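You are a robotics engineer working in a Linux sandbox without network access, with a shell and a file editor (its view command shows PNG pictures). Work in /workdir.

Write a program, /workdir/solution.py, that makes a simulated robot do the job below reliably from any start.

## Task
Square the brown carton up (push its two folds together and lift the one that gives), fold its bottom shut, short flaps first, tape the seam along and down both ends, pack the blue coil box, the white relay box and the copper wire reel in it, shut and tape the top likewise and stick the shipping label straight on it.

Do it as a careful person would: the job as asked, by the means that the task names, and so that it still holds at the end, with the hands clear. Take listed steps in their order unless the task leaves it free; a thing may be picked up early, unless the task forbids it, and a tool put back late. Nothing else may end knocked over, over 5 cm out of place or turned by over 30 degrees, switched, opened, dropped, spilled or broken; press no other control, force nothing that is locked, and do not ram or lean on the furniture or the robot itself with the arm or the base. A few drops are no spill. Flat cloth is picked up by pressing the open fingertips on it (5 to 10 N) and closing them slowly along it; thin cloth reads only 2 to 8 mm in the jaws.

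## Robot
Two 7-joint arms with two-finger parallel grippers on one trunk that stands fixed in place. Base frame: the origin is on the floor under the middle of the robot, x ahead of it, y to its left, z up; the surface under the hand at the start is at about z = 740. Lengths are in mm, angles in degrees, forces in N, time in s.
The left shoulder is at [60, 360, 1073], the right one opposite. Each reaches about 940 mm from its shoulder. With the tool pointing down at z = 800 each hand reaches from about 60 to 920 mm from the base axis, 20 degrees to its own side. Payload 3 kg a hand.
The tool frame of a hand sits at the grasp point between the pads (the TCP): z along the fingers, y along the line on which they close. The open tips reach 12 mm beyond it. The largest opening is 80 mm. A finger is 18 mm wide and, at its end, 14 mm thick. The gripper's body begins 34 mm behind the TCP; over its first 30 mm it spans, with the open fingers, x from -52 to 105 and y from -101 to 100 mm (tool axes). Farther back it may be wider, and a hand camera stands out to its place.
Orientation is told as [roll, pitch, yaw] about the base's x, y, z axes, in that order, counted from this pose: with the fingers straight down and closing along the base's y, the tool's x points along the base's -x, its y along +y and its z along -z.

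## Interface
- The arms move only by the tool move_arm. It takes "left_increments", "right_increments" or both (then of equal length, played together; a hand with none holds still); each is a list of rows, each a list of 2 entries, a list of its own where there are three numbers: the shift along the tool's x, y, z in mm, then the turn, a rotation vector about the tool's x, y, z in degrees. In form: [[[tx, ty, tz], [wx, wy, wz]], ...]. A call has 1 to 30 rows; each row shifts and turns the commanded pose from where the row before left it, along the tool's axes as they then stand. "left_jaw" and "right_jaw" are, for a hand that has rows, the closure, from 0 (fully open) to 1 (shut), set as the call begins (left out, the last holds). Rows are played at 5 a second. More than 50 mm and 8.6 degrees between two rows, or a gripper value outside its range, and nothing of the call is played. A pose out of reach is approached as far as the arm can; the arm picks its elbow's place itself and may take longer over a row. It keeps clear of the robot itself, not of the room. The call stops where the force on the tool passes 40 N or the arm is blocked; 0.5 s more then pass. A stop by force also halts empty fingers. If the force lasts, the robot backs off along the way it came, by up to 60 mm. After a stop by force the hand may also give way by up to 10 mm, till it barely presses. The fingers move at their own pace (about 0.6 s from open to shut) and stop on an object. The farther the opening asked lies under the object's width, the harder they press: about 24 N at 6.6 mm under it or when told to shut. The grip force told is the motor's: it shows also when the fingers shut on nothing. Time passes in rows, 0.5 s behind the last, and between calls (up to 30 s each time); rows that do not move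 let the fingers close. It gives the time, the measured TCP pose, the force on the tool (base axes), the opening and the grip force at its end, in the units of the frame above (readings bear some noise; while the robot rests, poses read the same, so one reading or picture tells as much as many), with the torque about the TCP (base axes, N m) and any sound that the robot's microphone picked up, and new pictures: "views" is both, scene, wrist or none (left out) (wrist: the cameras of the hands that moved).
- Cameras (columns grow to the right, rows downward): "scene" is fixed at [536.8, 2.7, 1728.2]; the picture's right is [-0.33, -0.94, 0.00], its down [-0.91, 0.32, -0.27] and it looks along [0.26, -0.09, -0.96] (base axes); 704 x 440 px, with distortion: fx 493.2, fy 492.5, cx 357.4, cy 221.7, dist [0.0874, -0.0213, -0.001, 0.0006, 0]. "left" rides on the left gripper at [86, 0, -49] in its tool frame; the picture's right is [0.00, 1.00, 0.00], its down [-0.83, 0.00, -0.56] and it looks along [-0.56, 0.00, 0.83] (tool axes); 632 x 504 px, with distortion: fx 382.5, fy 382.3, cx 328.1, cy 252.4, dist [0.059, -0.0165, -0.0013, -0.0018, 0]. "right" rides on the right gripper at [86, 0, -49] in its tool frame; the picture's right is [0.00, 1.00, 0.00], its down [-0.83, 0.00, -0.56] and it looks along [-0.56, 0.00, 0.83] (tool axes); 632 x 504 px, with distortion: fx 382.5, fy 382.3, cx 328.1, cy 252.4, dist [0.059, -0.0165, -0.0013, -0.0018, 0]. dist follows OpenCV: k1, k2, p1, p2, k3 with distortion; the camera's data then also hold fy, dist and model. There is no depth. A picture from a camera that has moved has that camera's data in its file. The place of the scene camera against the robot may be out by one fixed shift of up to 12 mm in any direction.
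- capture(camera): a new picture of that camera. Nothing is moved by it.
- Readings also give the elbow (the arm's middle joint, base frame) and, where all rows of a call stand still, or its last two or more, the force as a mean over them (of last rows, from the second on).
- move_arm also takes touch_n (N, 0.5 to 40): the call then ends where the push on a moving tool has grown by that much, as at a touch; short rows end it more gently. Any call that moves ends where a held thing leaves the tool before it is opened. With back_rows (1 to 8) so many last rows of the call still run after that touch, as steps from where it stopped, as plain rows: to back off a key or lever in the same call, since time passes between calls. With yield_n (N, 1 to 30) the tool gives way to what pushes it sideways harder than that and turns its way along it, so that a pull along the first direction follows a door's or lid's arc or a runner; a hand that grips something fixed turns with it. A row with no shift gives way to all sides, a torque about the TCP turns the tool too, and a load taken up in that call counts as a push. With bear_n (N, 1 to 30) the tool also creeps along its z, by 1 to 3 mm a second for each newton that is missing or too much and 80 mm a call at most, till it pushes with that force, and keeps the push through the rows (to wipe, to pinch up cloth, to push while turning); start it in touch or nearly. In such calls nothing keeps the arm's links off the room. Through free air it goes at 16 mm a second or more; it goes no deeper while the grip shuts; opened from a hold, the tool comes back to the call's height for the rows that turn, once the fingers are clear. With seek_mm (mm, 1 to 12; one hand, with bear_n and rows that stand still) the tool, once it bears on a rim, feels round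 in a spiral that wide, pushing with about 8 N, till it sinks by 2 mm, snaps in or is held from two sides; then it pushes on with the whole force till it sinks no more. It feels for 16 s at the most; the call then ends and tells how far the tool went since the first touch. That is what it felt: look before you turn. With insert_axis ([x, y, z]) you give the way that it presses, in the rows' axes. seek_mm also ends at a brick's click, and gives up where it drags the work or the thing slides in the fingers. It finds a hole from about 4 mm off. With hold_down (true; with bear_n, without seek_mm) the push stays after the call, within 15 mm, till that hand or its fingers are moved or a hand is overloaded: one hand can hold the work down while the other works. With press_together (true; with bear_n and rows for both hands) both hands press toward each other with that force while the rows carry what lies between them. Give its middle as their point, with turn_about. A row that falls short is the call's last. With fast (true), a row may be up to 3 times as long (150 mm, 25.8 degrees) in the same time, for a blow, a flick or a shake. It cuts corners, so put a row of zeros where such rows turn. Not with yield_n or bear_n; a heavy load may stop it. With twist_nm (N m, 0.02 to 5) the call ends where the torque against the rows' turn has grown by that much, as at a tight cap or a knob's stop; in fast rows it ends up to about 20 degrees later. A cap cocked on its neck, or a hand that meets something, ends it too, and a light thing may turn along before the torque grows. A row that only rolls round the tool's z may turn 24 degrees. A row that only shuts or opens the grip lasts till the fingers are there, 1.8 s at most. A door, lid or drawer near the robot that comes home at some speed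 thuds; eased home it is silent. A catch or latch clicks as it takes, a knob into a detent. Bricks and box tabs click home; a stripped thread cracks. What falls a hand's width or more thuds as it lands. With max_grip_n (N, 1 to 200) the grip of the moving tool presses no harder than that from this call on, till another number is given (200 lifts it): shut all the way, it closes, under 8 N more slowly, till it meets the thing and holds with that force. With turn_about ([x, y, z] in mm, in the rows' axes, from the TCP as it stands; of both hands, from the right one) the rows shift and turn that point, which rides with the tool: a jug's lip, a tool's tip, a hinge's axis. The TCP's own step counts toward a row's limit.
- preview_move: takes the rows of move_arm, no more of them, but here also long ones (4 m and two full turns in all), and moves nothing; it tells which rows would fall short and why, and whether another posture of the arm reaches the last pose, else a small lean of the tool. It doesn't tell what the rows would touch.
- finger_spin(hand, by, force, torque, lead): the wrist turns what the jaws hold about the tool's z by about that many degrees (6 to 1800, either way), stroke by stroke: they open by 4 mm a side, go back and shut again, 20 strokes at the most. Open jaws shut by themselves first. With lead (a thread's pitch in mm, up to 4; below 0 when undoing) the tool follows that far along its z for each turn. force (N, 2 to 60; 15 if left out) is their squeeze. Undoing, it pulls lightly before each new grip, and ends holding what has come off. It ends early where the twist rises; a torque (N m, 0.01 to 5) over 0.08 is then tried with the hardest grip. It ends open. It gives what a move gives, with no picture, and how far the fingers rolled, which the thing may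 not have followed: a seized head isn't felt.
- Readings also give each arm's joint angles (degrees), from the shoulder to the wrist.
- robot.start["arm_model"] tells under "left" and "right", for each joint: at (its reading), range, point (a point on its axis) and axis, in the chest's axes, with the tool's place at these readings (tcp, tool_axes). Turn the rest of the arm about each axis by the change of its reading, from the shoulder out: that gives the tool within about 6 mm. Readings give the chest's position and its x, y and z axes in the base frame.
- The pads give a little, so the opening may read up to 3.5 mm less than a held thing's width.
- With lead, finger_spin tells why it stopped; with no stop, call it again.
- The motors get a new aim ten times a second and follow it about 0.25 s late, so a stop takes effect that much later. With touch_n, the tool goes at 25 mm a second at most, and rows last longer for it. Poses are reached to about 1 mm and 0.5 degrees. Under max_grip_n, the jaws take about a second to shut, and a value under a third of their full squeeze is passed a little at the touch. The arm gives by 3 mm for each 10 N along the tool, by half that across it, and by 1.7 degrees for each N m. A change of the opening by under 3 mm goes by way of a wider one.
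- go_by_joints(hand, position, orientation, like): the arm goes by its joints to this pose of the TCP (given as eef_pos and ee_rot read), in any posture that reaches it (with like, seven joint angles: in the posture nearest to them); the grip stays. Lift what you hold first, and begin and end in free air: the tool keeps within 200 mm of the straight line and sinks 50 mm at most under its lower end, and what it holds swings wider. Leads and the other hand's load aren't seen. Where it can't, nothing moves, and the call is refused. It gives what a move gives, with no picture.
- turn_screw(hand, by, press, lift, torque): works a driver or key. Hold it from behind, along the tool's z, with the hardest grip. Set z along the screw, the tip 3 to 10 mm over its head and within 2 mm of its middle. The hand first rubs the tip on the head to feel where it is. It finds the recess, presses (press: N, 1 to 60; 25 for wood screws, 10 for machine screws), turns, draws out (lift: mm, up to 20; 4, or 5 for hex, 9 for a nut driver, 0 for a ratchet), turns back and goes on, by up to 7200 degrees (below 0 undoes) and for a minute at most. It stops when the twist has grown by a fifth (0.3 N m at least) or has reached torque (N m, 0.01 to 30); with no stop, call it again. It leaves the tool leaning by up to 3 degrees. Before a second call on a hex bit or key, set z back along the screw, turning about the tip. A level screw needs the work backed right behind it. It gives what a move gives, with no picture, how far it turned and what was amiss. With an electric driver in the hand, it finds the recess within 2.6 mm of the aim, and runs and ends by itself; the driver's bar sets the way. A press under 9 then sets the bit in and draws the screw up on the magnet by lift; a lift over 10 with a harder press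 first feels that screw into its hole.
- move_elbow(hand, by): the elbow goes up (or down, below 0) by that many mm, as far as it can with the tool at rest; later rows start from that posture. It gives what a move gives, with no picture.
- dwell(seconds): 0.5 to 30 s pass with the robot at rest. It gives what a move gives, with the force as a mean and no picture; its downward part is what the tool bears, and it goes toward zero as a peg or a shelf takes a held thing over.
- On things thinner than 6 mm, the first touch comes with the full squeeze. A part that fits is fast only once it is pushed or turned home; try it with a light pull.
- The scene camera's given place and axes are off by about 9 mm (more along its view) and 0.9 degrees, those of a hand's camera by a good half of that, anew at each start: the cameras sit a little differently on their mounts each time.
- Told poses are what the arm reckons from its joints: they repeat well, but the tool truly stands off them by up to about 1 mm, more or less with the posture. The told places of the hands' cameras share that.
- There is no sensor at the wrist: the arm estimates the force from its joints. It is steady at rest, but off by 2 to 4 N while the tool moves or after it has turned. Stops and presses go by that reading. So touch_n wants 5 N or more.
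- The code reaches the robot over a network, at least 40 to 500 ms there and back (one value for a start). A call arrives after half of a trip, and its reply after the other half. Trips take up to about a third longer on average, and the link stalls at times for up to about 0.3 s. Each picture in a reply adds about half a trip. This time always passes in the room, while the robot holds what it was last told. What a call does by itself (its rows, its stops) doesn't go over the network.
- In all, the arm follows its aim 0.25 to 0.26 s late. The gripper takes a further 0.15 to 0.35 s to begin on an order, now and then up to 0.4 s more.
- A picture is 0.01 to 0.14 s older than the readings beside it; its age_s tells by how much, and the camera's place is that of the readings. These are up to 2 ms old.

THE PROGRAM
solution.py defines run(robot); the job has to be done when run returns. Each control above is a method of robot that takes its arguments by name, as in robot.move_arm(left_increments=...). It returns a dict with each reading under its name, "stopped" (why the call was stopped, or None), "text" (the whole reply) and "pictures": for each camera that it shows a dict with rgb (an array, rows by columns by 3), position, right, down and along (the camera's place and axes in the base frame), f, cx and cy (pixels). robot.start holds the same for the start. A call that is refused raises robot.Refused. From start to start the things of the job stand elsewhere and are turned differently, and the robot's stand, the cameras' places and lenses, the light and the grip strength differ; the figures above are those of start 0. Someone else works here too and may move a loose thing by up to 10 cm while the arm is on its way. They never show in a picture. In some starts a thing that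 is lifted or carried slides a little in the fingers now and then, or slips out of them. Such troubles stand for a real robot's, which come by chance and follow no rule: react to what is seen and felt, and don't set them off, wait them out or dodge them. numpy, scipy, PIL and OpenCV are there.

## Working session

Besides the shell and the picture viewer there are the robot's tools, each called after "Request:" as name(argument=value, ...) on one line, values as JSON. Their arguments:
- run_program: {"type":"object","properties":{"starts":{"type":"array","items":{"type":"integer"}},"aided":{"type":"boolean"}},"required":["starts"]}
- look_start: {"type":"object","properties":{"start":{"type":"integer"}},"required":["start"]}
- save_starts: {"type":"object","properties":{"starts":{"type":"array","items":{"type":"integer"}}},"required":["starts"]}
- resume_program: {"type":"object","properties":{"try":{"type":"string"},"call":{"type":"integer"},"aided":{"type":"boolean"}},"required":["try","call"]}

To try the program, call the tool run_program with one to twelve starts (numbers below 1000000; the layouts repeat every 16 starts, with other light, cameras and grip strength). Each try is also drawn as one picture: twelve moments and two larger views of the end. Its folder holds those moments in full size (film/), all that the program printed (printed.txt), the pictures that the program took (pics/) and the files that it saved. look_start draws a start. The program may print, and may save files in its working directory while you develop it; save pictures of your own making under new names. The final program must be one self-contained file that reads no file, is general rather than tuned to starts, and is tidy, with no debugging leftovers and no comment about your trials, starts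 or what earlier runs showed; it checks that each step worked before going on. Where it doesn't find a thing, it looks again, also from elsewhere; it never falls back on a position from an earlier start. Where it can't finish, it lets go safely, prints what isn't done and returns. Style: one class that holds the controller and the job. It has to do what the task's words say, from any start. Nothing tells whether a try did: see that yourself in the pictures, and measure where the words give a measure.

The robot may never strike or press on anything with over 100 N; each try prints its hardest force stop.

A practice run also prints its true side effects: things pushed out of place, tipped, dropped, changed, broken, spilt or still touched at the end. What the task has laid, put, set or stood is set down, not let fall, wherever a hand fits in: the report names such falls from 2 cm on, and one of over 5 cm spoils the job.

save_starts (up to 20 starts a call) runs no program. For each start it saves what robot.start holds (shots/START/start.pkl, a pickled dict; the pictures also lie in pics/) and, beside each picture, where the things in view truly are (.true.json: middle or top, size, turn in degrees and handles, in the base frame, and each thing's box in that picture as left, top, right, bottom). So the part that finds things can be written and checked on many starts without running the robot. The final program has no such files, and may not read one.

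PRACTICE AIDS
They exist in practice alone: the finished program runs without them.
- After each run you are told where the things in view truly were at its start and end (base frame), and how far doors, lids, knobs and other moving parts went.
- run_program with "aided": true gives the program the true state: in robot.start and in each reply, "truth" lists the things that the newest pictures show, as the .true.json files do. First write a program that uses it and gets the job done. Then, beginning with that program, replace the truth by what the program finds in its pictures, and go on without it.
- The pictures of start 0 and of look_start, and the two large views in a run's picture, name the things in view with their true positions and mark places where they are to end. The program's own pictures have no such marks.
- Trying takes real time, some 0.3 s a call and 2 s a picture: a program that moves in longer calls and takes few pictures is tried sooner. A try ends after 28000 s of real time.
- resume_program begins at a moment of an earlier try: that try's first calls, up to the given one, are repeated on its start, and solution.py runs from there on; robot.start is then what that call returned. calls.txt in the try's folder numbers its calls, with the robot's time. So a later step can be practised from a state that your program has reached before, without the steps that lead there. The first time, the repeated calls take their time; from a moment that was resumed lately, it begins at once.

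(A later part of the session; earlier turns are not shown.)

```bash
cd /workdir; cat src/2_motion.py
```

```text
class CartonPacker:
    """The controller of both arms, the vision and the job.

    A step that goes wrong raises RuntimeError; it is then tried again from what is seen.
    """

    def __init__(self, robot):
        self.robot = robot
        self.readings = robot.start
        self.aim = {hand: self.pose(hand) for hand in HANDS}
        self.heard = ""
        self.pictures = {}
        self.grey = {}
        self.mounts = {camera: np.zeros(6) for camera in ("scene", *HANDS)}
        self.places = {}
        self.clutter = []
        self.table = None
        self.carton = None
        self.stance = "lying"
        self.before_turn = None
        self.site = None
        self.held = {}
        self.filled = {}
        self.gun_home = None

    # ------------------------------------------------------------ motion

    def pose(self, hand):
        angles = Rotation.from_euler("xyz", self.readings[hand + "_ee_rot"], degrees=True)
        return vec(*self.readings[hand + "_eef_pos"]), angles.as_matrix() @ TOOL_DOWN

    def force(self, hand):
        return vec(*self.readings.get(hand + "_mean force", self.readings[hand + "_wrist_force"]))

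    def opening(self, hand):
        return self.readings[hand + "_gripper_width"]

    def call(self, control, **arguments):
        """Work one control; keep its readings, sounds and pictures."""
        try:
            reply = getattr(self.robot, control)(**arguments)
        except self.robot.Refused as refusal:
            raise RuntimeError(f"{control} was refused: {refusal}") from refusal
        if control != "capture":
            self.readings = reply
            self.pictures = {}
        self.heard += str(reply.get("heard") or "")
        for camera, shot in (reply.get("pictures") or {}).items():
            self.pictures[camera] = self.develop(camera, shot)
        return reply

    def move(self, left=None, right=None, step=40, degrees=8, rest=0, jaws=None, views=None,
             touch=None):
        """Lead the hands through poses in step with each other; True if a touch ended it.

        Slow work in contact that a brief knock has stopped is taken up once more, more slowly.
        """
        tracks = tracks_along({hand: [self.aim[hand], *([path] if isinstance(path, tuple) else path)]
                               for hand, path in zip(HANDS, (left, right)) if path is not None},
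                              step, degrees, rest)
        options = {hand + "_jaw": 1 - opening / 80 for hand, opening in (jaws or {}).items()}
        if touch:
            options["touch_n"] = touch
        self.heard = ""
        total = max(map(len, tracks.values())) - 1
        for first in range(0, total, 30):
            if views and first + 30 >= total:
                options["views"] = views
            for hand, track in tracks.items():
                options[hand + "_increments"] = increments(track[first:first + 31])
            reply = self.call("move_arm", **options)
            trouble = reply["stopped"]
            if max(np.linalg.norm(self.pose(hand)[0] - track[:first + 31][-1][0])
                   for hand, track in tracks.items()) > 6:
                trouble = trouble or next((key for key in reply if "out of reach" in key), None)
            if not trouble:
                continue
            self.aim.update({hand: self.pose(hand) for hand in tracks})
            if touch and "as was asked" in trouble:
                return True
            if "left the tool" in trouble:
                self.held = {hand: held for hand, held in self.held.items() if self.opening(hand) > 10}
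            if "passed its limit" not in trouble or not 2.5 < step <= 15:
                raise RuntimeError(trouble)
            gaps = sum(np.linalg.norm([pose[0] - self.aim[hand][0] for pose in track], axis=1)
                       for hand, track in tracks.items())
            row = first + gaps[first:first + 30].argmin()
            return self.move(**{hand: track[row:] for hand, track in tracks.items()},
                             step=2.5, degrees=degrees, rest=rest, views=views, touch=touch)
        self.aim.update({hand: track[-1] for hand, track in tracks.items()})
        return False

    def travel(self, left=None, right=None, **options):
        """Move through free air, turning each wrist the way it can, and take up any drift."""
        paths = {}
        for hand, path in (("left", left), ("right", right)):
            if path is None:
                continue
            paths[hand] = [path] if isinstance(path, tuple) else list(path)
            paths[hand][:-1] = [within_reach(hand, pose) for pose in paths[hand][:-1]]
            start, end = self.aim[hand], paths[hand][0]
            rolls = wrist_roll(hand, start), wrist_roll(hand, end)
            if abs(rolls[1] - rolls[0]) > 120:
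                middle = (start[0] + end[0]) / 2
                heading = azimuth(middle - shoulder(hand)) + HANDS[hand] * np.mean(rolls)
                paths[hand].insert(0, (middle, leaning(-axes(heading)[0], 0)))
        self.move(**paths, rest=1, **options)
        for hand in paths:
            if hand not in self.held and np.linalg.norm(self.pose(hand)[0] - self.aim[hand][0]) > 2.5:
                self.aim[hand] = self.pose(hand)

    def grip(self, hand, opening):
        """Set the jaws, wait for them, and return the opening that they reach."""
        self.move(**{hand: self.aim[hand]}, rest=4, jaws={hand: opening})
        return self.opening(hand)

    def rise(self, *hands, height=960):
        """Lift the hands straight up, and inward only as far as their reach asks."""
        self.move(**{hand: within_reach(hand, shifted(self.aim[hand], max(0, height - self.aim[hand][0][2]) * Z))
                     for hand in hands})

    def park(self, *hands):
        """Take the hands out of the scene camera's view of the table."""
        self.travel(**{hand: (vec(370, 540 * HANDS[hand], 1030), TOOL_DOWN) for hand in hands},
                    views="scene")

    def lookout(self, hand):
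        """The pose from which a hand's camera sees the whole carton from its own side."""
        return looking(vec(575, -120 + 290 * HANDS[hand], 1130), on_table(WORK, 100))

    def unwind(self, *hands):
        """Bring arms whose joints have drifted back to a plain posture; only in free air."""
        for hand in hands:
            joints = self.readings[hand + "_joint angles"]
            if abs(joints[2]) < 25 and abs(joints[4]) < 60 and joints[5] > 15:
                continue
            position, rotation = self.aim[hand]
            angles = Rotation.from_matrix(rotation @ TOOL_DOWN).as_euler("xyz", degrees=True)
            like = [-HANDS[hand] * azimuth(position - shoulder(hand)), 10, 0, 110, 0, 60,
                    wrist_roll(hand, self.aim[hand])]
            try:
                self.call("go_by_joints", hand=hand, position=position.tolist(),
                          orientation=angles.tolist(), like=[float(angle) for angle in like])
            except RuntimeError as trouble:
                print(f"The {hand} arm keeps its posture: {trouble}")
            self.aim[hand] = self.pose(hand)
```

```bash
cd /workdir; cat src/3_vision.py
```

```text
    # ------------------------------------------------------------ pictures

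    def develop(self, camera, shot):
        """An undistorted picture as warmth, redness and brightness against the table's grey."""
        lens = np.array([[shot["f"], 0, shot["cx"]], [0, shot.get("fy", shot["f"]), shot["cy"]],
                         [0, 0, 1]])
        height, width = np.shape(shot["rgb"])[:2]
        maps = cv2.initUndistortRectifyMap(lens, vec(*shot.get("dist", [0] * 5)), None, lens,
                                           (width, height), cv2.CV_32FC1)
        rgb = cv2.remap(np.float32(shot["rgb"]), *maps, cv2.INTER_LINEAR)
        red, green, blue = cv2.split(np.log(cv2.GaussianBlur(rgb, (0, 0), 0.6) + 10))
        seen = np.uint8((maps[0] > 2) & (maps[0] < width - 3) & (maps[1] > 2) & (maps[1] < height - 3))
        picture = SimpleNamespace(
            camera=camera, lens=lens, seen=seen, eye=vec(*shot["position"]),
            axes=np.array([shot["right"], shot["down"], shot["along"]], float),
            colours=cv2.merge([red - blue, red - green, green]))
        self.hide_robot(picture)
        if camera not in self.grey:
            bench = block((600, 900), (-450, 300), (TABLE,), 10)
            colours, visible = self.sample(picture, bench[None])
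            colours = colours[visible & (abs(colours[..., 0] + 0.05) < 0.25)]
            self.grey[camera] = np.median(colours[colours[:, 2] > np.percentile(colours[:, 2], 25)], axis=0)
        picture.colours -= self.grey[camera]
        return picture

    def hide_robot(self, picture):
        """Mark what the robot's own hands and arms cover as unseen."""
        ball = np.array([unit(vec(*v)) for v in product((-1, 0, 1), repeat=3) if any(v)])
        for hand in HANDS:
            position, rotation = self.pose(hand)
            parts = [position + part @ rotation.T for part in hand_parts(self.opening(hand))]
            if hand == picture.camera:
                parts = parts[:4]
            else:
                joints = [position - 120 * rotation[:, 2], position - 220 * rotation[:, 2],
                          vec(*self.readings[hand + "_elbow"])]
                parts += [np.vstack([a + radius * ball, b + radius * ball])
                          for a, b, radius in zip(joints, joints[1:], (60, 105))]
            for part in parts:
                pixels, depth = self.project(picture, part)
                if (depth > 15).sum() > 2:
                    hull = cv2.convexHull(np.int32(pixels[depth > 15]))
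                    cv2.fillConvexPoly(picture.seen, hull, 0)
                    cv2.polylines(picture.seen, [hull], True, 0, 30 if hand == picture.camera else 10)

    def camera_pose(self, picture, mount=None):
        """The camera's place and axes, with the error of its mount taken out."""
        mount = self.mounts[picture.camera] if mount is None else mount
        return (picture.eye + mount[:3] @ picture.axes,
                cv2.Rodrigues(np.radians(mount[3:]))[0] @ picture.axes)

    def project(self, picture, points, mount=None):
        eye, view = self.camera_pose(picture, mount)
        rays = (points - eye) @ (picture.lens @ view).T
        return rays[..., :2] / np.maximum(rays[..., 2:], 1), rays[..., 2]

    def sample(self, picture, points, blur=0.0):
        """The colours at a grid of points, and whether each of them is in sight."""
        pixels = np.float32(self.project(picture, points)[0])
        colours = cv2.GaussianBlur(picture.colours, (0, 0), blur) if blur > 0.6 else picture.colours
        return (cv2.remap(colours, pixels, None, cv2.INTER_LINEAR),
                cv2.remap(picture.seen, pixels, None, cv2.INTER_NEAREST) > 0)

    def top_view(self, picture, middle, half, cell):
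        """The picture on a level grid round a point: its tones, and which cells are seen."""
        scale = picture.lens[0, 0] / np.linalg.norm(middle - picture.eye)
        colours, seen = self.sample(picture, level_grid(middle, half, cell), 0.45 * cell * scale)
        warmth, redness, brightness = cv2.split(colours)
        plain = ramp(abs(warmth), 0.4, 0.2)
        brightness -= np.clip(np.percentile(np.append(brightness[seen & (plain > 0.9)], 0), 62), -0.6, 0.3)

        def kernel(size):
            return cv2.getStructuringElement(cv2.MORPH_ELLIPSE, (int(size / cell) | 1,) * 2)

        blank = cv2.morphologyEx(brightness, cv2.MORPH_CLOSE, kernel(16))
        raised = blank - cv2.morphologyEx(blank, cv2.MORPH_OPEN, kernel(56))
        dark = plain * ramp(brightness, -0.3, -0.55)
        light = plain * ramp(blank, -0.45, -0.2)
        tones = {"card": ramp(warmth, 0.15, 0.4), "red": ramp(redness, 0.55, 0.8),
                 "blue": ramp(warmth, -0.2, -0.5), "dark": dark, "light": light,
                 "white": light * ramp(raised, 0.02, 0.12), "any": np.ones_like(dark),
                 "table": plain * ramp(blank, -0.7, -0.45) * ramp(raised, 0.2, 0.06),
                 "print": plain * ramp(cv2.blur(blank - brightness, (5, 5)), 0.03, 0.12)}
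        tones.update({"not " + name: 1 - tone for name, tone in tones.items()})
        return tones, np.float32(seen)

    def search(self, zones, margin, middle, span, yaws, pictures, cell, taken=()):
        """The place near the middle where a painted shape best fits the pictures, and its score.

        `zones(place)` gives the shape as a list of (tone, convex parts). It can't stand
        within the obstacles that are `taken`.
        """
        corners = np.vstack([part for _, parts in zones(vec(*middle, 0)) for part in parts])
        level = vec(*middle, np.median(corners[:, 2]))
        radius = int((np.linalg.norm(corners - level, axis=1).max() * 1.15 + 14) / cell)
        shifts = np.int32(np.broadcast_to(span, 2) / cell)
        views = [self.top_view(picture, level, shifts + radius, cell) for picture in pictures]
        free = distances(level_grid(vec(*middle, TABLE), shifts, cell), taken) > 12
        best = (-1.0, None)
        for yaw in yaws:
            shape = zones(vec(*middle, yaw))
            names = [margin] + [tone for tone, _ in shape]
            match, sight = np.zeros((2, len(names), *(2 * shifts + 1)), np.float32)
            for picture, (tones, seen) in zip(pictures, views):
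                eye = self.camera_pose(picture)[0]
                canvas = np.zeros((2 * radius + 1,) * 2, np.uint8)
                for index, (_, parts) in enumerate(shape, 2):
                    for part in parts:
                        flat = eye + (part - eye) * (eye[2] - level[2]) / (eye[2] - part[:, 2:])
                        hull = np.int32(((flat - level)[:, 1::-1] / cell + radius) * 16)
                        cv2.fillConvexPoly(canvas, cv2.convexHull(hull), index, shift=4)
                distance = cv2.distanceTransform(np.uint8(canvas == 0), cv2.DIST_L2, 3)
                canvas[(distance > 0) & (distance * cell < 14)] = 1
                for index, name in enumerate(names):
                    zone = np.float32(canvas == index + 1)
                    zone /= max(zone.sum(), 1)
                    match[index] += cv2.matchTemplate(tones[name] * seen, zone, cv2.TM_CCORR)
                    sight[index] += cv2.matchTemplate(seen, zone, cv2.TM_CCORR)
            score = np.prod((match + 0.01) / (sight + 0.03), axis=0) * (sight.min(axis=0) > 0.45) * free
            peak = np.unravel_index(score.argmax(), score.shape)
            if score[peak] > best[0]:
                best = (float(score[peak]), vec(*(middle + (peak - shifts) * cell), yaw))
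        return best

    def edges(self, picture, parts, feature, leeway):
        """Where the picture shows the outline of these convex parts, within a leeway in mm.

        Returns the number of outline points in sight and, for those found, how they mix
        two of the parts' corners, their pixels and their normals.
        """
        corners = np.vstack(list(parts))
        pixels, depth = self.project(picture, corners)
        if depth.min() < 15:
            return 0, None
        outline, pairs, first = np.zeros_like(picture.seen), [], 0
        for part in parts:
            own = np.float32(pixels[first:first + len(part)])
            hull = cv2.convexHull(own, returnPoints=False)[:, 0]
            cv2.fillConvexPoly(outline, np.int32(own[hull] * 16), 1, shift=4)
            pairs += zip(hull + first, np.roll(hull, -1) + first)
            first += len(part)
        pairs = np.array(pairs)
        sides = pixels[pairs[:, 1]] - pixels[pairs[:, 0]]
        lengths = np.linalg.norm(sides, axis=1)
        counts = np.clip(lengths / 6 + 0.8, 0, 80).astype(int)
        if not counts.any():
            return 0, None
        share = np.concatenate([(np.arange(n) + 0.5) / n for n in counts if n])[:, None]
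        pairs, along = np.repeat(pairs, counts, 0), np.repeat(sides / (lengths[:, None] + 1e-9), counts, 0)
        normals = along[:, ::-1] * (1, -1)
        spots, depth = self.project(picture, corners[pairs[:, 0]] * (1 - share) + corners[pairs[:, 1]] * share)
        width = max(2.0, leeway * picture.lens[0, 0] / np.median(depth))
        offsets = np.arange(-int(width) - 3, int(width) + 3.1, 0.5)
        lines = np.float32(spots[:, None] + normals[:, None] * offsets[:, None])
        beyond = cv2.remap(outline, lines, None, cv2.INTER_NEAREST)[:, (offsets > 2) & (offsets < 6)]
        usable = cv2.remap(picture.seen, lines, None, cv2.INTER_NEAREST).all(axis=1) & ~beyond.any(axis=1)
        weights, low, high, least = FEATURES[feature]
        profile = sum(cv2.remap(picture.colours, np.float32(lines + k * along[:, None]), None,
                                cv2.INTER_LINEAR) for k in (-1.5, 0, 1.5)) @ vec(*weights) / 3
        profile = cv2.GaussianBlur(np.clip(profile, low, high), (7, 1), 1.5)
        fall, offsets = profile[:, :-6] - profile[:, 6:], offsets[3:-3]
        peak = (fall * np.exp(-0.5 * (offsets / width) ** 2))[:, 3:-3].argmax(axis=1) + 3
        window = peak[:, None] + np.arange(-3, 4)
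        near = np.take_along_axis(fall, window, axis=1)
        found = usable & (near[:, 3] > least)
        near = np.maximum(near - near[:, 3:4] / 2, 0) + 1e-9
        spots = spots + normals * ((near * offsets[window]).sum(axis=1) / near.sum(axis=1))[:, None]
        return usable.sum(), (pairs[found], share[found], spots[found], normals[found])

    def misfit(self, picture, parts, found, mount=None):
        """How many pixels the parts' outline lies off the edges found."""
        pairs, share, spots, normals = found
        corners = np.vstack(list(parts))
        points = corners[pairs[:, 0]] * (1 - share) + corners[pairs[:, 1]] * share
        return ((self.project(picture, points, mount)[0] - spots) * normals).sum(axis=1)

    def refine(self, model, feature, guess, spread, pictures, leeways=(6, 3)):
        """Fit a model's outline to the pictures.

        Returns its parameters, the share of its outline that fits, and the edges found.
        """
        state, share, finds = guess, 0.0, []
        for leeway in leeways:
            looks = [(picture, *self.edges(picture, model(state), feature, leeway)) for picture in pictures]
            finds = [(picture, found) for picture, _, found in looks if found and len(found[0])]
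            if not finds:
                return guess, 0.0, []

            def residuals(state):
                parts = model(state)
                return np.concatenate([self.misfit(picture, parts, found) for picture, found in finds])

            state = solve(residuals, state, guess, spread, 0.5 + leeway / 5)
            share = (abs(residuals(state)) < 2.5).sum() / (sum(count for _, count, _ in looks) + 5)
        return state, share, finds

    # ------------------------------------------------------------ finding things

    def spot(self, name, pictures, near=None, span=125):
        """A thing's place and the edges that show it, near a place or anywhere; else None."""
        thing = THINGS[name]

        def zones(place):
            return [(tone, [placed(area, place)]) for tone, area in thing.zones]

        def model(place):
            return [placed(part, place) for part in thing.parts]

        def closer_look(place):
            yaws = place[2] + (np.arange(-8, 9, 2) if thing.period > 1 else np.zeros(1))
            score, place = self.search(zones, thing.round, place[:2], 12, yaws, pictures, 1.5)
            spread = vec(10, 10, 6 if thing.period > 1 else 0.01)
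            place, share, finds = self.refine(model, thing.feature, place, spread, pictures, (4, 2))
            place = vec(*place[:2], wrap(place[2], 0, thing.period))
            return SimpleNamespace(place=place, model=model, finds=finds, score=score,
                                   share=share * (score > (0.2 if near is None else 0.12)))

        yaws = np.arange(0, thing.period, 10)
        if near is None:
            taken = self.solids(*(other for other in self.places if other != name))
            if self.stance == "upright":
                taken.append(prism(carton_plates(self.carton, self.stance)[:4].reshape(-1, 3)))
            score, place = self.search(zones, thing.round, vec(760, -120), (220, 660), yaws, pictures, 3.0, taken)
        else:
            score, place = self.search(zones, thing.round, near[:2], span, yaws + near[2], pictures, 3.0)
        if score < 0.1:
            return None
        sight = closer_look(place)
        if near is not None and sight.share < 0.8:
            sight = max(sight, closer_look(near), key=lambda sight: sight.share)
        return sight if sight.share > 0.4 else None

    def spot_carton(self, pictures, stance, guess, span=125, swing=15):
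        """The carton's state in this stance, near a guess, and the edges that show it."""
        def model(state):
            return carton_plates(state, stance)

        def zones(place):
            return [("card", model(vec(*place, *guess[3:])))]

        yaws = guess[2] + np.arange(-swing, swing + 1, 5)
        score, place = self.search(zones, "not card", guess[:2], span, yaws, pictures, 5.0)
        state = vec(*place, *guess[3:])
        if stance == "lying":
            spread = vec(15, 15, 5, 8, 0.1, 0.1, 0.1, 0.1)
            state = self.scan(stance, state, [3], range(2, 136, 7), pictures)
        else:
            spread = vec(15, 15, 5, 3, 10, 10, 10, 10)
            state[:4] = self.refine(model, "card", state, spread, pictures, (10,))[0][:4]
            state = self.scan(stance, state, (FAR, LEFT, NEAR, RIGHT), range(-75, 91, 15), pictures)
        state, share, finds = self.refine(model, "card", state, spread, pictures, (14, 7, 4))
        return SimpleNamespace(stance=stance, place=state, model=model, finds=finds, score=score, share=share)

    def scan(self, stance, state, indices, angles, pictures):
        """Set each of these angles of the carton so that it best covers the card in sight."""
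        cards = [cv2.resize((ramp(picture.colours[..., 0], 0.15, 0.4) - 0.5) * picture.seen, None,
                            fx=1 / 3, fy=1 / 3, interpolation=cv2.INTER_AREA) for picture in pictures]

        def cover(index, angle):
            trial = state.copy()
            trial[index] = angle
            plates, total = carton_plates(trial, stance), 0.0
            for picture, card in zip(pictures, cards):
                pixels, depth = self.project(picture, plates)
                if depth.min() > 15:
                    outline = np.zeros(card.shape, np.uint8)
                    for plate_pixels in np.int32((pixels - 1) / 3 * 16):
                        cv2.fillConvexPoly(outline, cv2.convexHull(plate_pixels), 1, shift=4)
                    total += card[outline > 0].sum() * (3 * depth.mean() / picture.lens[0, 0]) ** 2
            return total - 14 * abs(angle - state[index])

        state = state.copy()
        for index in indices:
            state[index] = max([state[index], *angles], key=lambda angle: cover(index, angle))
        return state

    def find_carton(self):
        """Update the carton's stance and state from the newest pictures; if need be, search more widely."""
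        sight = self.spot_carton(list(self.pictures.values()), self.stance, self.carton)
        if sight.share < 0.7:
            for camera in ("scene", *HANDS):
                if camera not in self.pictures:
                    self.call("capture", camera=camera)
            shapes = ([(angle, 0, 0, 0, 0) for angle in (2, 25, 50, 78)] if self.stance == "lying" else
                      [(90, short, long, short, long) for short, long in
                       ((0, 0), (0, -60), (-60, -60), (65, -60), (65, 40), (90, 90))])
            guesses = [(self.stance, vec(*self.carton[:3], *shape)) for shape in (self.carton[3:], *shapes)]
            for stance, guess in filter(None, [self.before_turn, *guesses]):
                other = self.spot_carton(list(self.pictures.values()), stance, guess, 200, 35)
                sight = max(sight, other, key=lambda sight: sight.share)
                if sight.share > 0.7:
                    break
        if sight.share < 0.55:
            raise RuntimeError(f"the carton isn't seen {self.stance}")
        self.stance, self.carton, self.before_turn = sight.stance, sight.place, None
        return self.carton

    def view_carton(self):
        """Look at the carton from both sides and from above, with both hands off it."""
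        self.travel(self.lookout("left"), self.lookout("right"), views="both")
        self.unwind(*HANDS)
        if not self.pictures:
            self.travel(self.lookout("left"), self.lookout("right"), views="both")
        return self.find_carton()

    def carton_now(self):
        """The carton's state from the newest pictures if all cameras have just seen it, or a new view."""
        at_lookout = all(np.linalg.norm(self.aim[hand][0] - self.lookout(hand)[0]) < 10 for hand in HANDS)
        return self.find_carton() if at_lookout and len(self.pictures) == 3 else self.view_carton()

    def gun_seat(self):
        """How the gun has shifted and drooped in the right jaws, from that hand's newest picture."""
        position, rotation = self.pose("right")

        def model(state):
            spin = turn(Y, state[3]) @ turn(Z, state[4])
            return [position + (part @ spin.T + state[:3]) @ rotation.T for part in HELD_GUN]

        fits = [self.refine(model, "card", vec(along, 0, 0, 3, 0), vec(10, 1, 10, 6, 3),
                            [self.pictures["right"]], (9, 5, 2)) for along in (0, -9, -18)]
        (along, _, deeper, droop, _), share, _ = max(fits, key=lambda fit: fit[1] - abs(fit[0][0]) / 100)
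        if share < 0.45 or abs(along) > 9 or abs(deeper) > 8 or abs(droop) > 8:
            raise RuntimeError("the gun doesn't sit well in the jaws")
        return deeper * Z, turn(Y, droop)

    def tape_cover(self, start, along, length, normal):
        """The share of a line on the carton that the newest pictures show under tape."""
        across = np.arange(-60, 61, 4)
        grid = (start + np.arange(0, length, 4)[:, None, None] * along
                + across[:, None] * axes(self.carton[2])[1])
        taped, shown = np.zeros((2, len(grid)), bool)
        for picture in self.pictures.values():
            colours, seen = self.sample(picture, grid)
            bare, middle = seen & (abs(across) > 42), abs(across) < 5
            if bare.any() and unit(picture.eye - grid.mean(axis=(0, 1))) @ normal > 0.2:
                tape = seen & (colours[..., 0] > np.median(colours[bare, 0]) + 0.15)
                taped |= tape[:, middle].all(axis=1)
                shown |= seen[:, middle].all(axis=1)
        return taped.sum() / max(shown.sum(), 0.6 * len(grid))

    def contents(self):
        """How many square mm of the open carton's floor the hands' cameras see covered."""
        grid = placed(block((-104, 104), (-68, 68), (35,), 4), self.carton_now())
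        samples = [self.sample(self.pictures[hand], grid[None]) for hand in HANDS]
        return 16 * np.mean([(seen & (colours[..., 0] < 0.2)).sum() for colours, seen in samples])

    def find(self, name):
        """Find a thing anywhere on the table: from above, then from several sides."""
        hands = [hand for hand in HANDS if hand not in self.held and self.aim[hand][0][2] > 950]
        if "scene" not in self.pictures or any(abs(self.aim[hand][0][1]) < 500 for hand in hands):
            self.park(*hands)
        sight = self.spot(name, [self.pictures["scene"]])
        for hand, y, heading in (("left", 200, 0), ("right", -480, 0), ("right", -200, 0),
                                 ("left", 320, -60), ("right", -560, 50)):
            if sight is None and hand in hands:
                self.travel(**{hand: (vec(560, y, 1060), leaning(-axes(heading)[0], 0))}, views="wrist")
                sight = self.spot(name, [self.pictures[hand]])
                self.park(hand)
        if sight is None:
            raise RuntimeError(f"the {name} isn't seen")
        self.places[name] = sight.place

    def survey(self):
        """Find everything, and calibrate all cameras on what they see in common."""
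        self.park(*HANDS)
        scene = self.pictures["scene"]
        flat = vec(720, -150, 0, 2, 0, 0, 0, 0)
        self.carton = self.spot_carton([scene], "lying", flat, 300, 45).place
        if self.spot_carton([scene], "lying", self.carton, 30, 5).share < 0.5:
            raise RuntimeError("the flat carton isn't seen")
        self.carton[3] = flat[3]
        for name in (LABEL, GUN, *GOODS):
            self.find(name)
        pictures = [scene]
        middle = np.clip(self.carton[1] - 75, -330, -130)
        for left, right in (((560, middle + 340, 0), (560, middle, 0)),
                            ((660, middle + 330, -75), (690, middle - 190, 75)),
                            ((560, middle + 480, -30), (620, middle + 100, -40))):
            self.travel(*[(vec(x, y, 1000), leaning(-axes(heading)[0], 0))
                          for x, y, heading in (left, right)], views="wrist")
            pictures += self.pictures.values()
        self.calibrate(pictures)
        self.map_table(pictures)

    def calibrate(self, pictures):
        """Solve for the errors of the camera mounts together with the places of all things."""
        for span in (45, 9):
            names, sights = ["carton", *THINGS], []
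            for picture, (index, name) in product(pictures, enumerate(names)):
                sight = (self.spot(name, [picture], self.places[name], span) if index
                         else self.spot_carton([picture], "lying", self.carton, span, 0))
                if sight and sight.finds and sight.share > 0.5:
                    start = self.places[name] if index else self.carton
                    period = THINGS[name].period if index else 360
                    flip = wrap(start[2], sight.place[2], period) - start[2]
                    sights.append((picture, index, sight, vec(*start[:2], start[2] + flip, *start[3:])))
            cameras = list(self.mounts)

            def residuals(x):
                mounts, shifts = dict(zip(cameras, x[:18].reshape(3, 6))), x[18:].reshape(-1, 3)
                return np.concatenate([
                    self.misfit(picture, sight.model(start + np.pad(shifts[index], (0, len(start) - 3))),
                                sight.finds[0][1], mounts[picture.camera])
                    for picture, index, sight, start in sights])

            spread = np.concatenate([[8, 8, 10, .6, .6, .6], [3, 3, 4, .35, .35, .35] * 2,
                                     *[[50, 50, 1e-3 if name == REEL else 10] for name in names]])
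            x = np.concatenate([*self.mounts.values(), np.zeros(3 * len(names))])
            for noise in (20, 3, 0.8):
                x = solve(residuals, x, 0 * x, spread, noise)
            self.mounts = dict(zip(cameras, x[:18].reshape(3, 6)))
            self.carton[:3] += x[18:21]
            for name, shift in zip(THINGS, x[21:].reshape(-1, 3)):
                self.places[name] = self.places[name] + shift

    def map_table(self, pictures):
        """Find the table's near and left edges, and what stands on it besides the job's things."""
        grid = level_grid(vec(740, -100, TABLE), (70, 190), 4.0)
        samples = [self.sample(picture, grid) for picture in pictures]
        brightness = np.array([np.where(seen, colours[..., 2], np.nan) for colours, seen in samples])

        def edge(strips):
            step = ramp(strips[..., 2:] - strips[..., :-2], 0.05, 0.2)
            return (np.nansum(step, axis=(0, 1)) / (np.isfinite(step).sum(axis=(0, 1)) + 40)).argmax() + 1

        near = edge(brightness[:, :55, 80:290].transpose(0, 2, 1))
        left = -1 - edge(brightness[:, near:, :260:-1])
        self.table = grid[near, 0, :2], grid[-1, left, :2]
        scene, (colours, seen) = pictures[0], samples[0]
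        known = np.zeros_like(scene.seen)
        for part in (*carton_plates(self.carton, "lying"),
                     *(placed(solid, self.places[name]) for name in THINGS for solid in THINGS[name].solids)):
            cv2.fillConvexPoly(known, cv2.convexHull(np.int32(self.project(scene, part)[0])), 1)
        known = cv2.remap(known, np.float32(self.project(scene, grid)[0]), None, cv2.INTER_NEAREST)
        odd = (seen & (cv2.dilate(known, np.ones((7, 7))) == 0)
               & ((abs(colours[..., 0]) > 0.35) | (colours[..., 2] < -0.75)))
        count, regions = cv2.connectedComponents(
            cv2.morphologyEx(np.uint8(odd[near + 2:, :left - 1]), cv2.MORPH_OPEN, np.ones((3, 3))))
        self.clutter = [prism(grid[near + 2:, :left - 1][regions == k] + 35 * Z) for k in range(1, count)]
```

```bash
cd /workdir; cat src/4_plan.py
```

```text
    # ------------------------------------------------------------ planning

    def solids(self, *names):
        return [prism(placed(solid, self.places[name])) for name in names for solid in THINGS[name].solids]

    def obstacles(self, *but):
        """All that stands on the table, except the carton and the things named."""
        return self.clutter + self.solids(*(name for name in self.places if name not in but))

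    def carton_solid(self, state=None, stance=None):
        state = self.carton if state is None else state
        return prism(carton_plates(state, stance or self.stance).reshape(-1, 3))

    def tumble_room(self, tumble, start, end):
        """The points that the hands sweep in a turn of the carton, and their spare reach."""
        pairs = [tumbling(tumble, start, end, progress, 0, press)
                 for progress, press in ((0, -18), (0.5, 0), (1, -18))]
        spare = min(spare_reach(hand, pose) for pair in pairs for hand, pose in zip(HANDS, pair))
        return hand_points([pose for pair in pairs for pose in pair], 44), spare

    def opening_room(self, site):
        """The points that carton and hands sweep from here until it stands, and the spare reach."""
        flat = block((-128, 128), (-262, 112), (0,), 20)
        overfolded = block((-128, 128), (0,), (0, 106), 20) @ np.array([X, Y, Y + Z]) + 112 * Y
        left = [at_left_fold(site, 0, 12, 1), at_left_fold(site, 24, 20, 8), at_left_fold(site, 24, 45, 12)]
        right = [at_right_fold(site, 0, -12, 6), astride_fold(site, 133, 0)]
        hands, spare = self.tumble_room(STAND_UP, site, standing_place(site))
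        points = [placed(flat, self.carton[:3] + (site - self.carton[:3]) * k) for k in (0.25, 0.5, 0.75, 1)]
        points += [placed(overfolded, site), hand_points(left + right, 56), hands]
        return np.vstack(points), min(spare, *(spare_reach("left", pose) for pose in left),
                                      *(spare_reach("right", pose) for pose in right))

    def working_room(self):
        """The points that carton and hands sweep low over the table once it stands."""
        footprints = [placed(disc(radius, 0), place) for radius in (50, 100, 145)
                      for place in (WORK, TURNING, standing_place(self.site))]
        return np.vstack([*footprints, *(self.tumble_room(tumble, TURNING, TURNING)[0]
                                         for tumble in (ONTO_END, ONTO_BOTTOM))])

    def choose_site(self):
        """Where to open the carton: in reach, clear of what stays, and with few goods in the way."""
        fixed, goods = self.obstacles(*GOODS), [self.solids(name) for name in GOODS]

        def cost(site):
            points, spare = self.opening_room(site)
            return (30 * max(0, 20 - clearance(points[points[:, 2] < TABLE + 60], fixed))
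                    + 30 * max(0, 20 - spare) + 60 * sum(clearance(points, good) < 15 for good in goods)
                    + abs(site - vec(680, -150, 5)) @ vec(0.8, 0.2, 2))

        sites = product(np.arange(self.table[0][0] + 70, 711, 20), range(-260, 1, 15), (0, 8, 16))
        return min((vec(*site) for site in sites), key=cost)

    def grasp_pose(self, name, place, grasp):
        ahead = axes(wrap(place[2], grasp.heading, THINGS[name].period))[0]
        height = THINGS[name].size[2] - grasp.depth
        return at_tip(on_table(place, height) + ahead * grasp.shift, leaning(-ahead, grasp.lean))

    def grasp_room(self, name, place, grasp, obstacles):
        """The room that a hand has on its way to a grasp; negative if it can't get there."""
        pose = self.grasp_pose(name, place, grasp)
        poses = [pose, shifted(pose, -50 * pose[1][:, 2]), shifted(pose, -HOVER * pose[1][:, 2]),
                 shifted(pose, 60 * Z)]
        return hand_room(grasp.hand, poses, grasp.opening, obstacles)

    def grasps(self, name, place, ways, obstacles):
        """The possible grasps of these ways (hand, lean, shift, depth), the best first."""
        headings = range(0, 360, 15) if name == REEL else (place[2], place[2] + 180)
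        rated = []
        for (hand, lean, shift, depth), heading in product(ways, headings):
            grasp = SimpleNamespace(hand=hand, lean=lean, shift=shift, depth=depth, heading=heading,
                                    opening=THINGS[name].size[1] + 22)
            room = self.grasp_room(name, place, grasp, obstacles)
            if room > 4:
                roll = wrist_roll(hand, self.grasp_pose(name, place, grasp))
                rated.append((min(room, 15) - abs(lean) / 3 - abs(roll + 45) / 30
                              - 10 * (hand == "right"), grasp))
        return [grasp for _, grasp in sorted(rated, key=lambda pair: -pair[0])]

    def packing_obstacles(self, name):
        """What will stand round a good when its turn comes to be packed."""
        open_carton = (self.carton_solid() if self.stance == "upright"
                       else self.carton_solid(vec(*WORK, 90, -62, -62, -62, -62), "upright"))
        return self.obstacles(*GOODS[:GOODS.index(name) + 1]) + [open_carton]

    def packing_grasps(self, name, place, obstacles=None):
        return self.grasps(name, place, [("left", *THINGS[name].pack[:3])],
                           obstacles or self.packing_obstacles(name))

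    def moving_grasps(self, name, place, obstacles, hands=HANDS):
        near_end = (THINGS[name].size[0] / 2 - 20) * (name != REEL)
        ways = [(hand, lean, shift, 14) for hand in hands
                for lean, shift in ((0, 0), (-15, 0), (-30, 0), (-35, near_end), (-50, 1.25 * near_end))]
        return self.grasps(name, place, ways, obstacles)

    def free_room(self, name, places, obstacles):
        """How far a good at each of these places keeps from all else; negative if off the table."""
        outline = block(*((-size / 2, size / 2) for size in THINGS[name].size[:2]), (0,), 15)
        points = np.array([placed(outline, place) for place in places])
        on_it = ((points[..., :2] > self.table[0] + 18) & (points[..., :2] < self.table[1] - 18))
        return np.where(on_it.all(axis=(1, 2)), distances(points, obstacles).min(axis=1), -1)

    def settled(self, name, place, keep_free, later, margin=0):
        """Whether a good stands out of the way on the left; given what stands `later`, fit to pack."""
        if clearance(keep_free, [prism(placed(THINGS[name].solids[0], place))]) < 12 + margin:
            return False
        return place[1] > 60 if later is None else any(
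            self.grasp_room(name, place, grasp, later) > 3 + margin
            for grasp in self.packing_grasps(name, place, later))

    def plan_shift(self, name, keep_free, anchor, to_pack, beyond=-60):
        """A spot, and the grasps here and there, that bring a good on toward packing, or None.

        The spot is out of the way, fit for packing if that is asked, and as near to the anchor as can be;
        or else it is one where the left hand can take over.
        """
        start, thing = self.places[name], THINGS[name]
        obstacles, later = self.obstacles(name) + [self.carton_solid()], self.packing_obstacles(name)
        grasps = self.moving_grasps(name, start, obstacles)
        kinds = [next(grasp for grasp in grasps if (grasp.hand, grasp.lean) == kind)
                 for kind in dict.fromkeys((grasp.hand, grasp.lean) for grasp in grasps)]
        if not grasps:
            return None
        spots = [vec(*spot) for spot in product(range(600, 860, 15), np.arange(beyond, 400, 15),
                                                range(0, thing.period, 30))]
        spots.sort(key=lambda spot: np.linalg.norm(spot[:2] - anchor)
                   + abs(wrap(spot[2] - start[2], 0, thing.period)) / 6)
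        rooms = self.free_room(name, spots, obstacles) if spots else []

        def for_good(spot):
            return self.settled(name, spot, keep_free, later if to_pack else None, 6)

        def for_now(spot):
            return (all(grasp.hand == "right" for grasp in grasps)
                    and self.moving_grasps(name, spot, obstacles, ["left"]))

        for suits, options, (least, most) in product(
                (for_good, for_now), (kinds[:2], kinds[2:]), ((30, np.inf), (14, 30))):
            for spot in (spot for spot, room in zip(spots, rooms)
                         if options and least < room <= most and suits(spot)):
                turns = range(0, 360, 15) if name == REEL else (spot[2], spot[2] + 180)
                for grasp in options:
                    for heading in sorted(turns, key=lambda heading: abs(wrap(heading - grasp.heading))):
                        setting = SimpleNamespace(**{**vars(grasp), "heading": heading})
                        if self.grasp_room(name, spot, setting, obstacles) > 9:
                            return spot, grasp, setting
        return None

    def nudging(self, name, place, hand, lean, roll):
        """Shut fingertips on top of a good; the hand leans toward its shoulder."""
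        ahead = axes(azimuth(on_table(place) - shoulder(hand)))[0]
        rotation = leaning(ahead, -lean) @ turn(Z, -HANDS[hand] * roll)
        position = at_tip(on_table(place, THINGS[name].size[2]), rotation)[0]
        return position + Z * (abs(rotation[2, :2]) @ (9, 14)), rotation

    def plan_nudge(self, name):
        """A near place to slide a good to, where it can be gripped, and the hand's way; or None."""
        start, obstacles = self.places[name], self.obstacles(name) + [self.carton_solid()]
        if self.moving_grasps(name, start, obstacles):
            return None
        least = min(8, self.free_room(name, [start], obstacles)[0] - 2)
        for distance, heading in product((40, 60, 80, 110), range(0, 360, 20)):
            way = [start + axes(heading)[0] * distance * share for share in (0, 0.25, 0.5, 0.75, 1)]
            if (self.free_room(name, way, obstacles).min() > least
                    and all(self.moving_grasps(name, place, obstacles) for place in way[-2:])):
                for lean, hand, roll in product((0, 20, 35, 45), HANDS, (180, 90, 270, 45, 20, 0)):
                    poses = [self.nudging(name, place, hand, lean, roll) for place in way[::2]]
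                    if hand_room(hand, poses, 4, obstacles) > 3:
                        return way[-1], (hand, lean, roll)
        return None

    def plan_move(self, names, keep_free, anchor, to_pack):
        """The next move for one of these goods, or for another one in their way; or None."""
        names = sorted(names, key=lambda name: np.linalg.norm(self.places[name][:2] - anchor))
        for name in names:
            if plan := self.plan_shift(name, keep_free, anchor, name in to_pack):
                return self.shift, name, *plan
        for name in names:
            if plan := self.plan_nudge(name):
                return self.nudge_good, name, *plan
        for name in (name for name in GOODS if name in self.places and name not in names):
            if plan := self.plan_shift(name, keep_free, anchor, name in to_pack, self.places[name][1] + 25):
                return self.shift, name, *plan
        return None

    def plan_moves(self, goods, keep_free):
        """The shortest sequence found that settles these goods; if need be, only the first fit to pack."""
        real, best = self.places, None
        for to_pack, anchor in product((goods, goods[:1]), ((660, 270), (600, 400), (780, 220), (600, 200))):
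            self.places, moves = dict(real), []
            while len(moves) < (4 + 4 * (len(to_pack) == 1) if best is None else len(best) - 1) + 1:
                names = [name for name in goods if not self.settled(
                    name, self.places[name], keep_free, self.packing_obstacles(name) if name in to_pack else None)]
                move = names and self.plan_move(names, keep_free, anchor, to_pack)
                if not move:
                    best = best if names else moves
                    break
                moves.append(move)
                self.places[move[1]] = move[2]
            if best is not None and (len(best) < 3 or anchor == (600, 200)):
                break
        self.places = real
        if best is None:
            raise RuntimeError("there is no room to arrange the goods")
        return best
```

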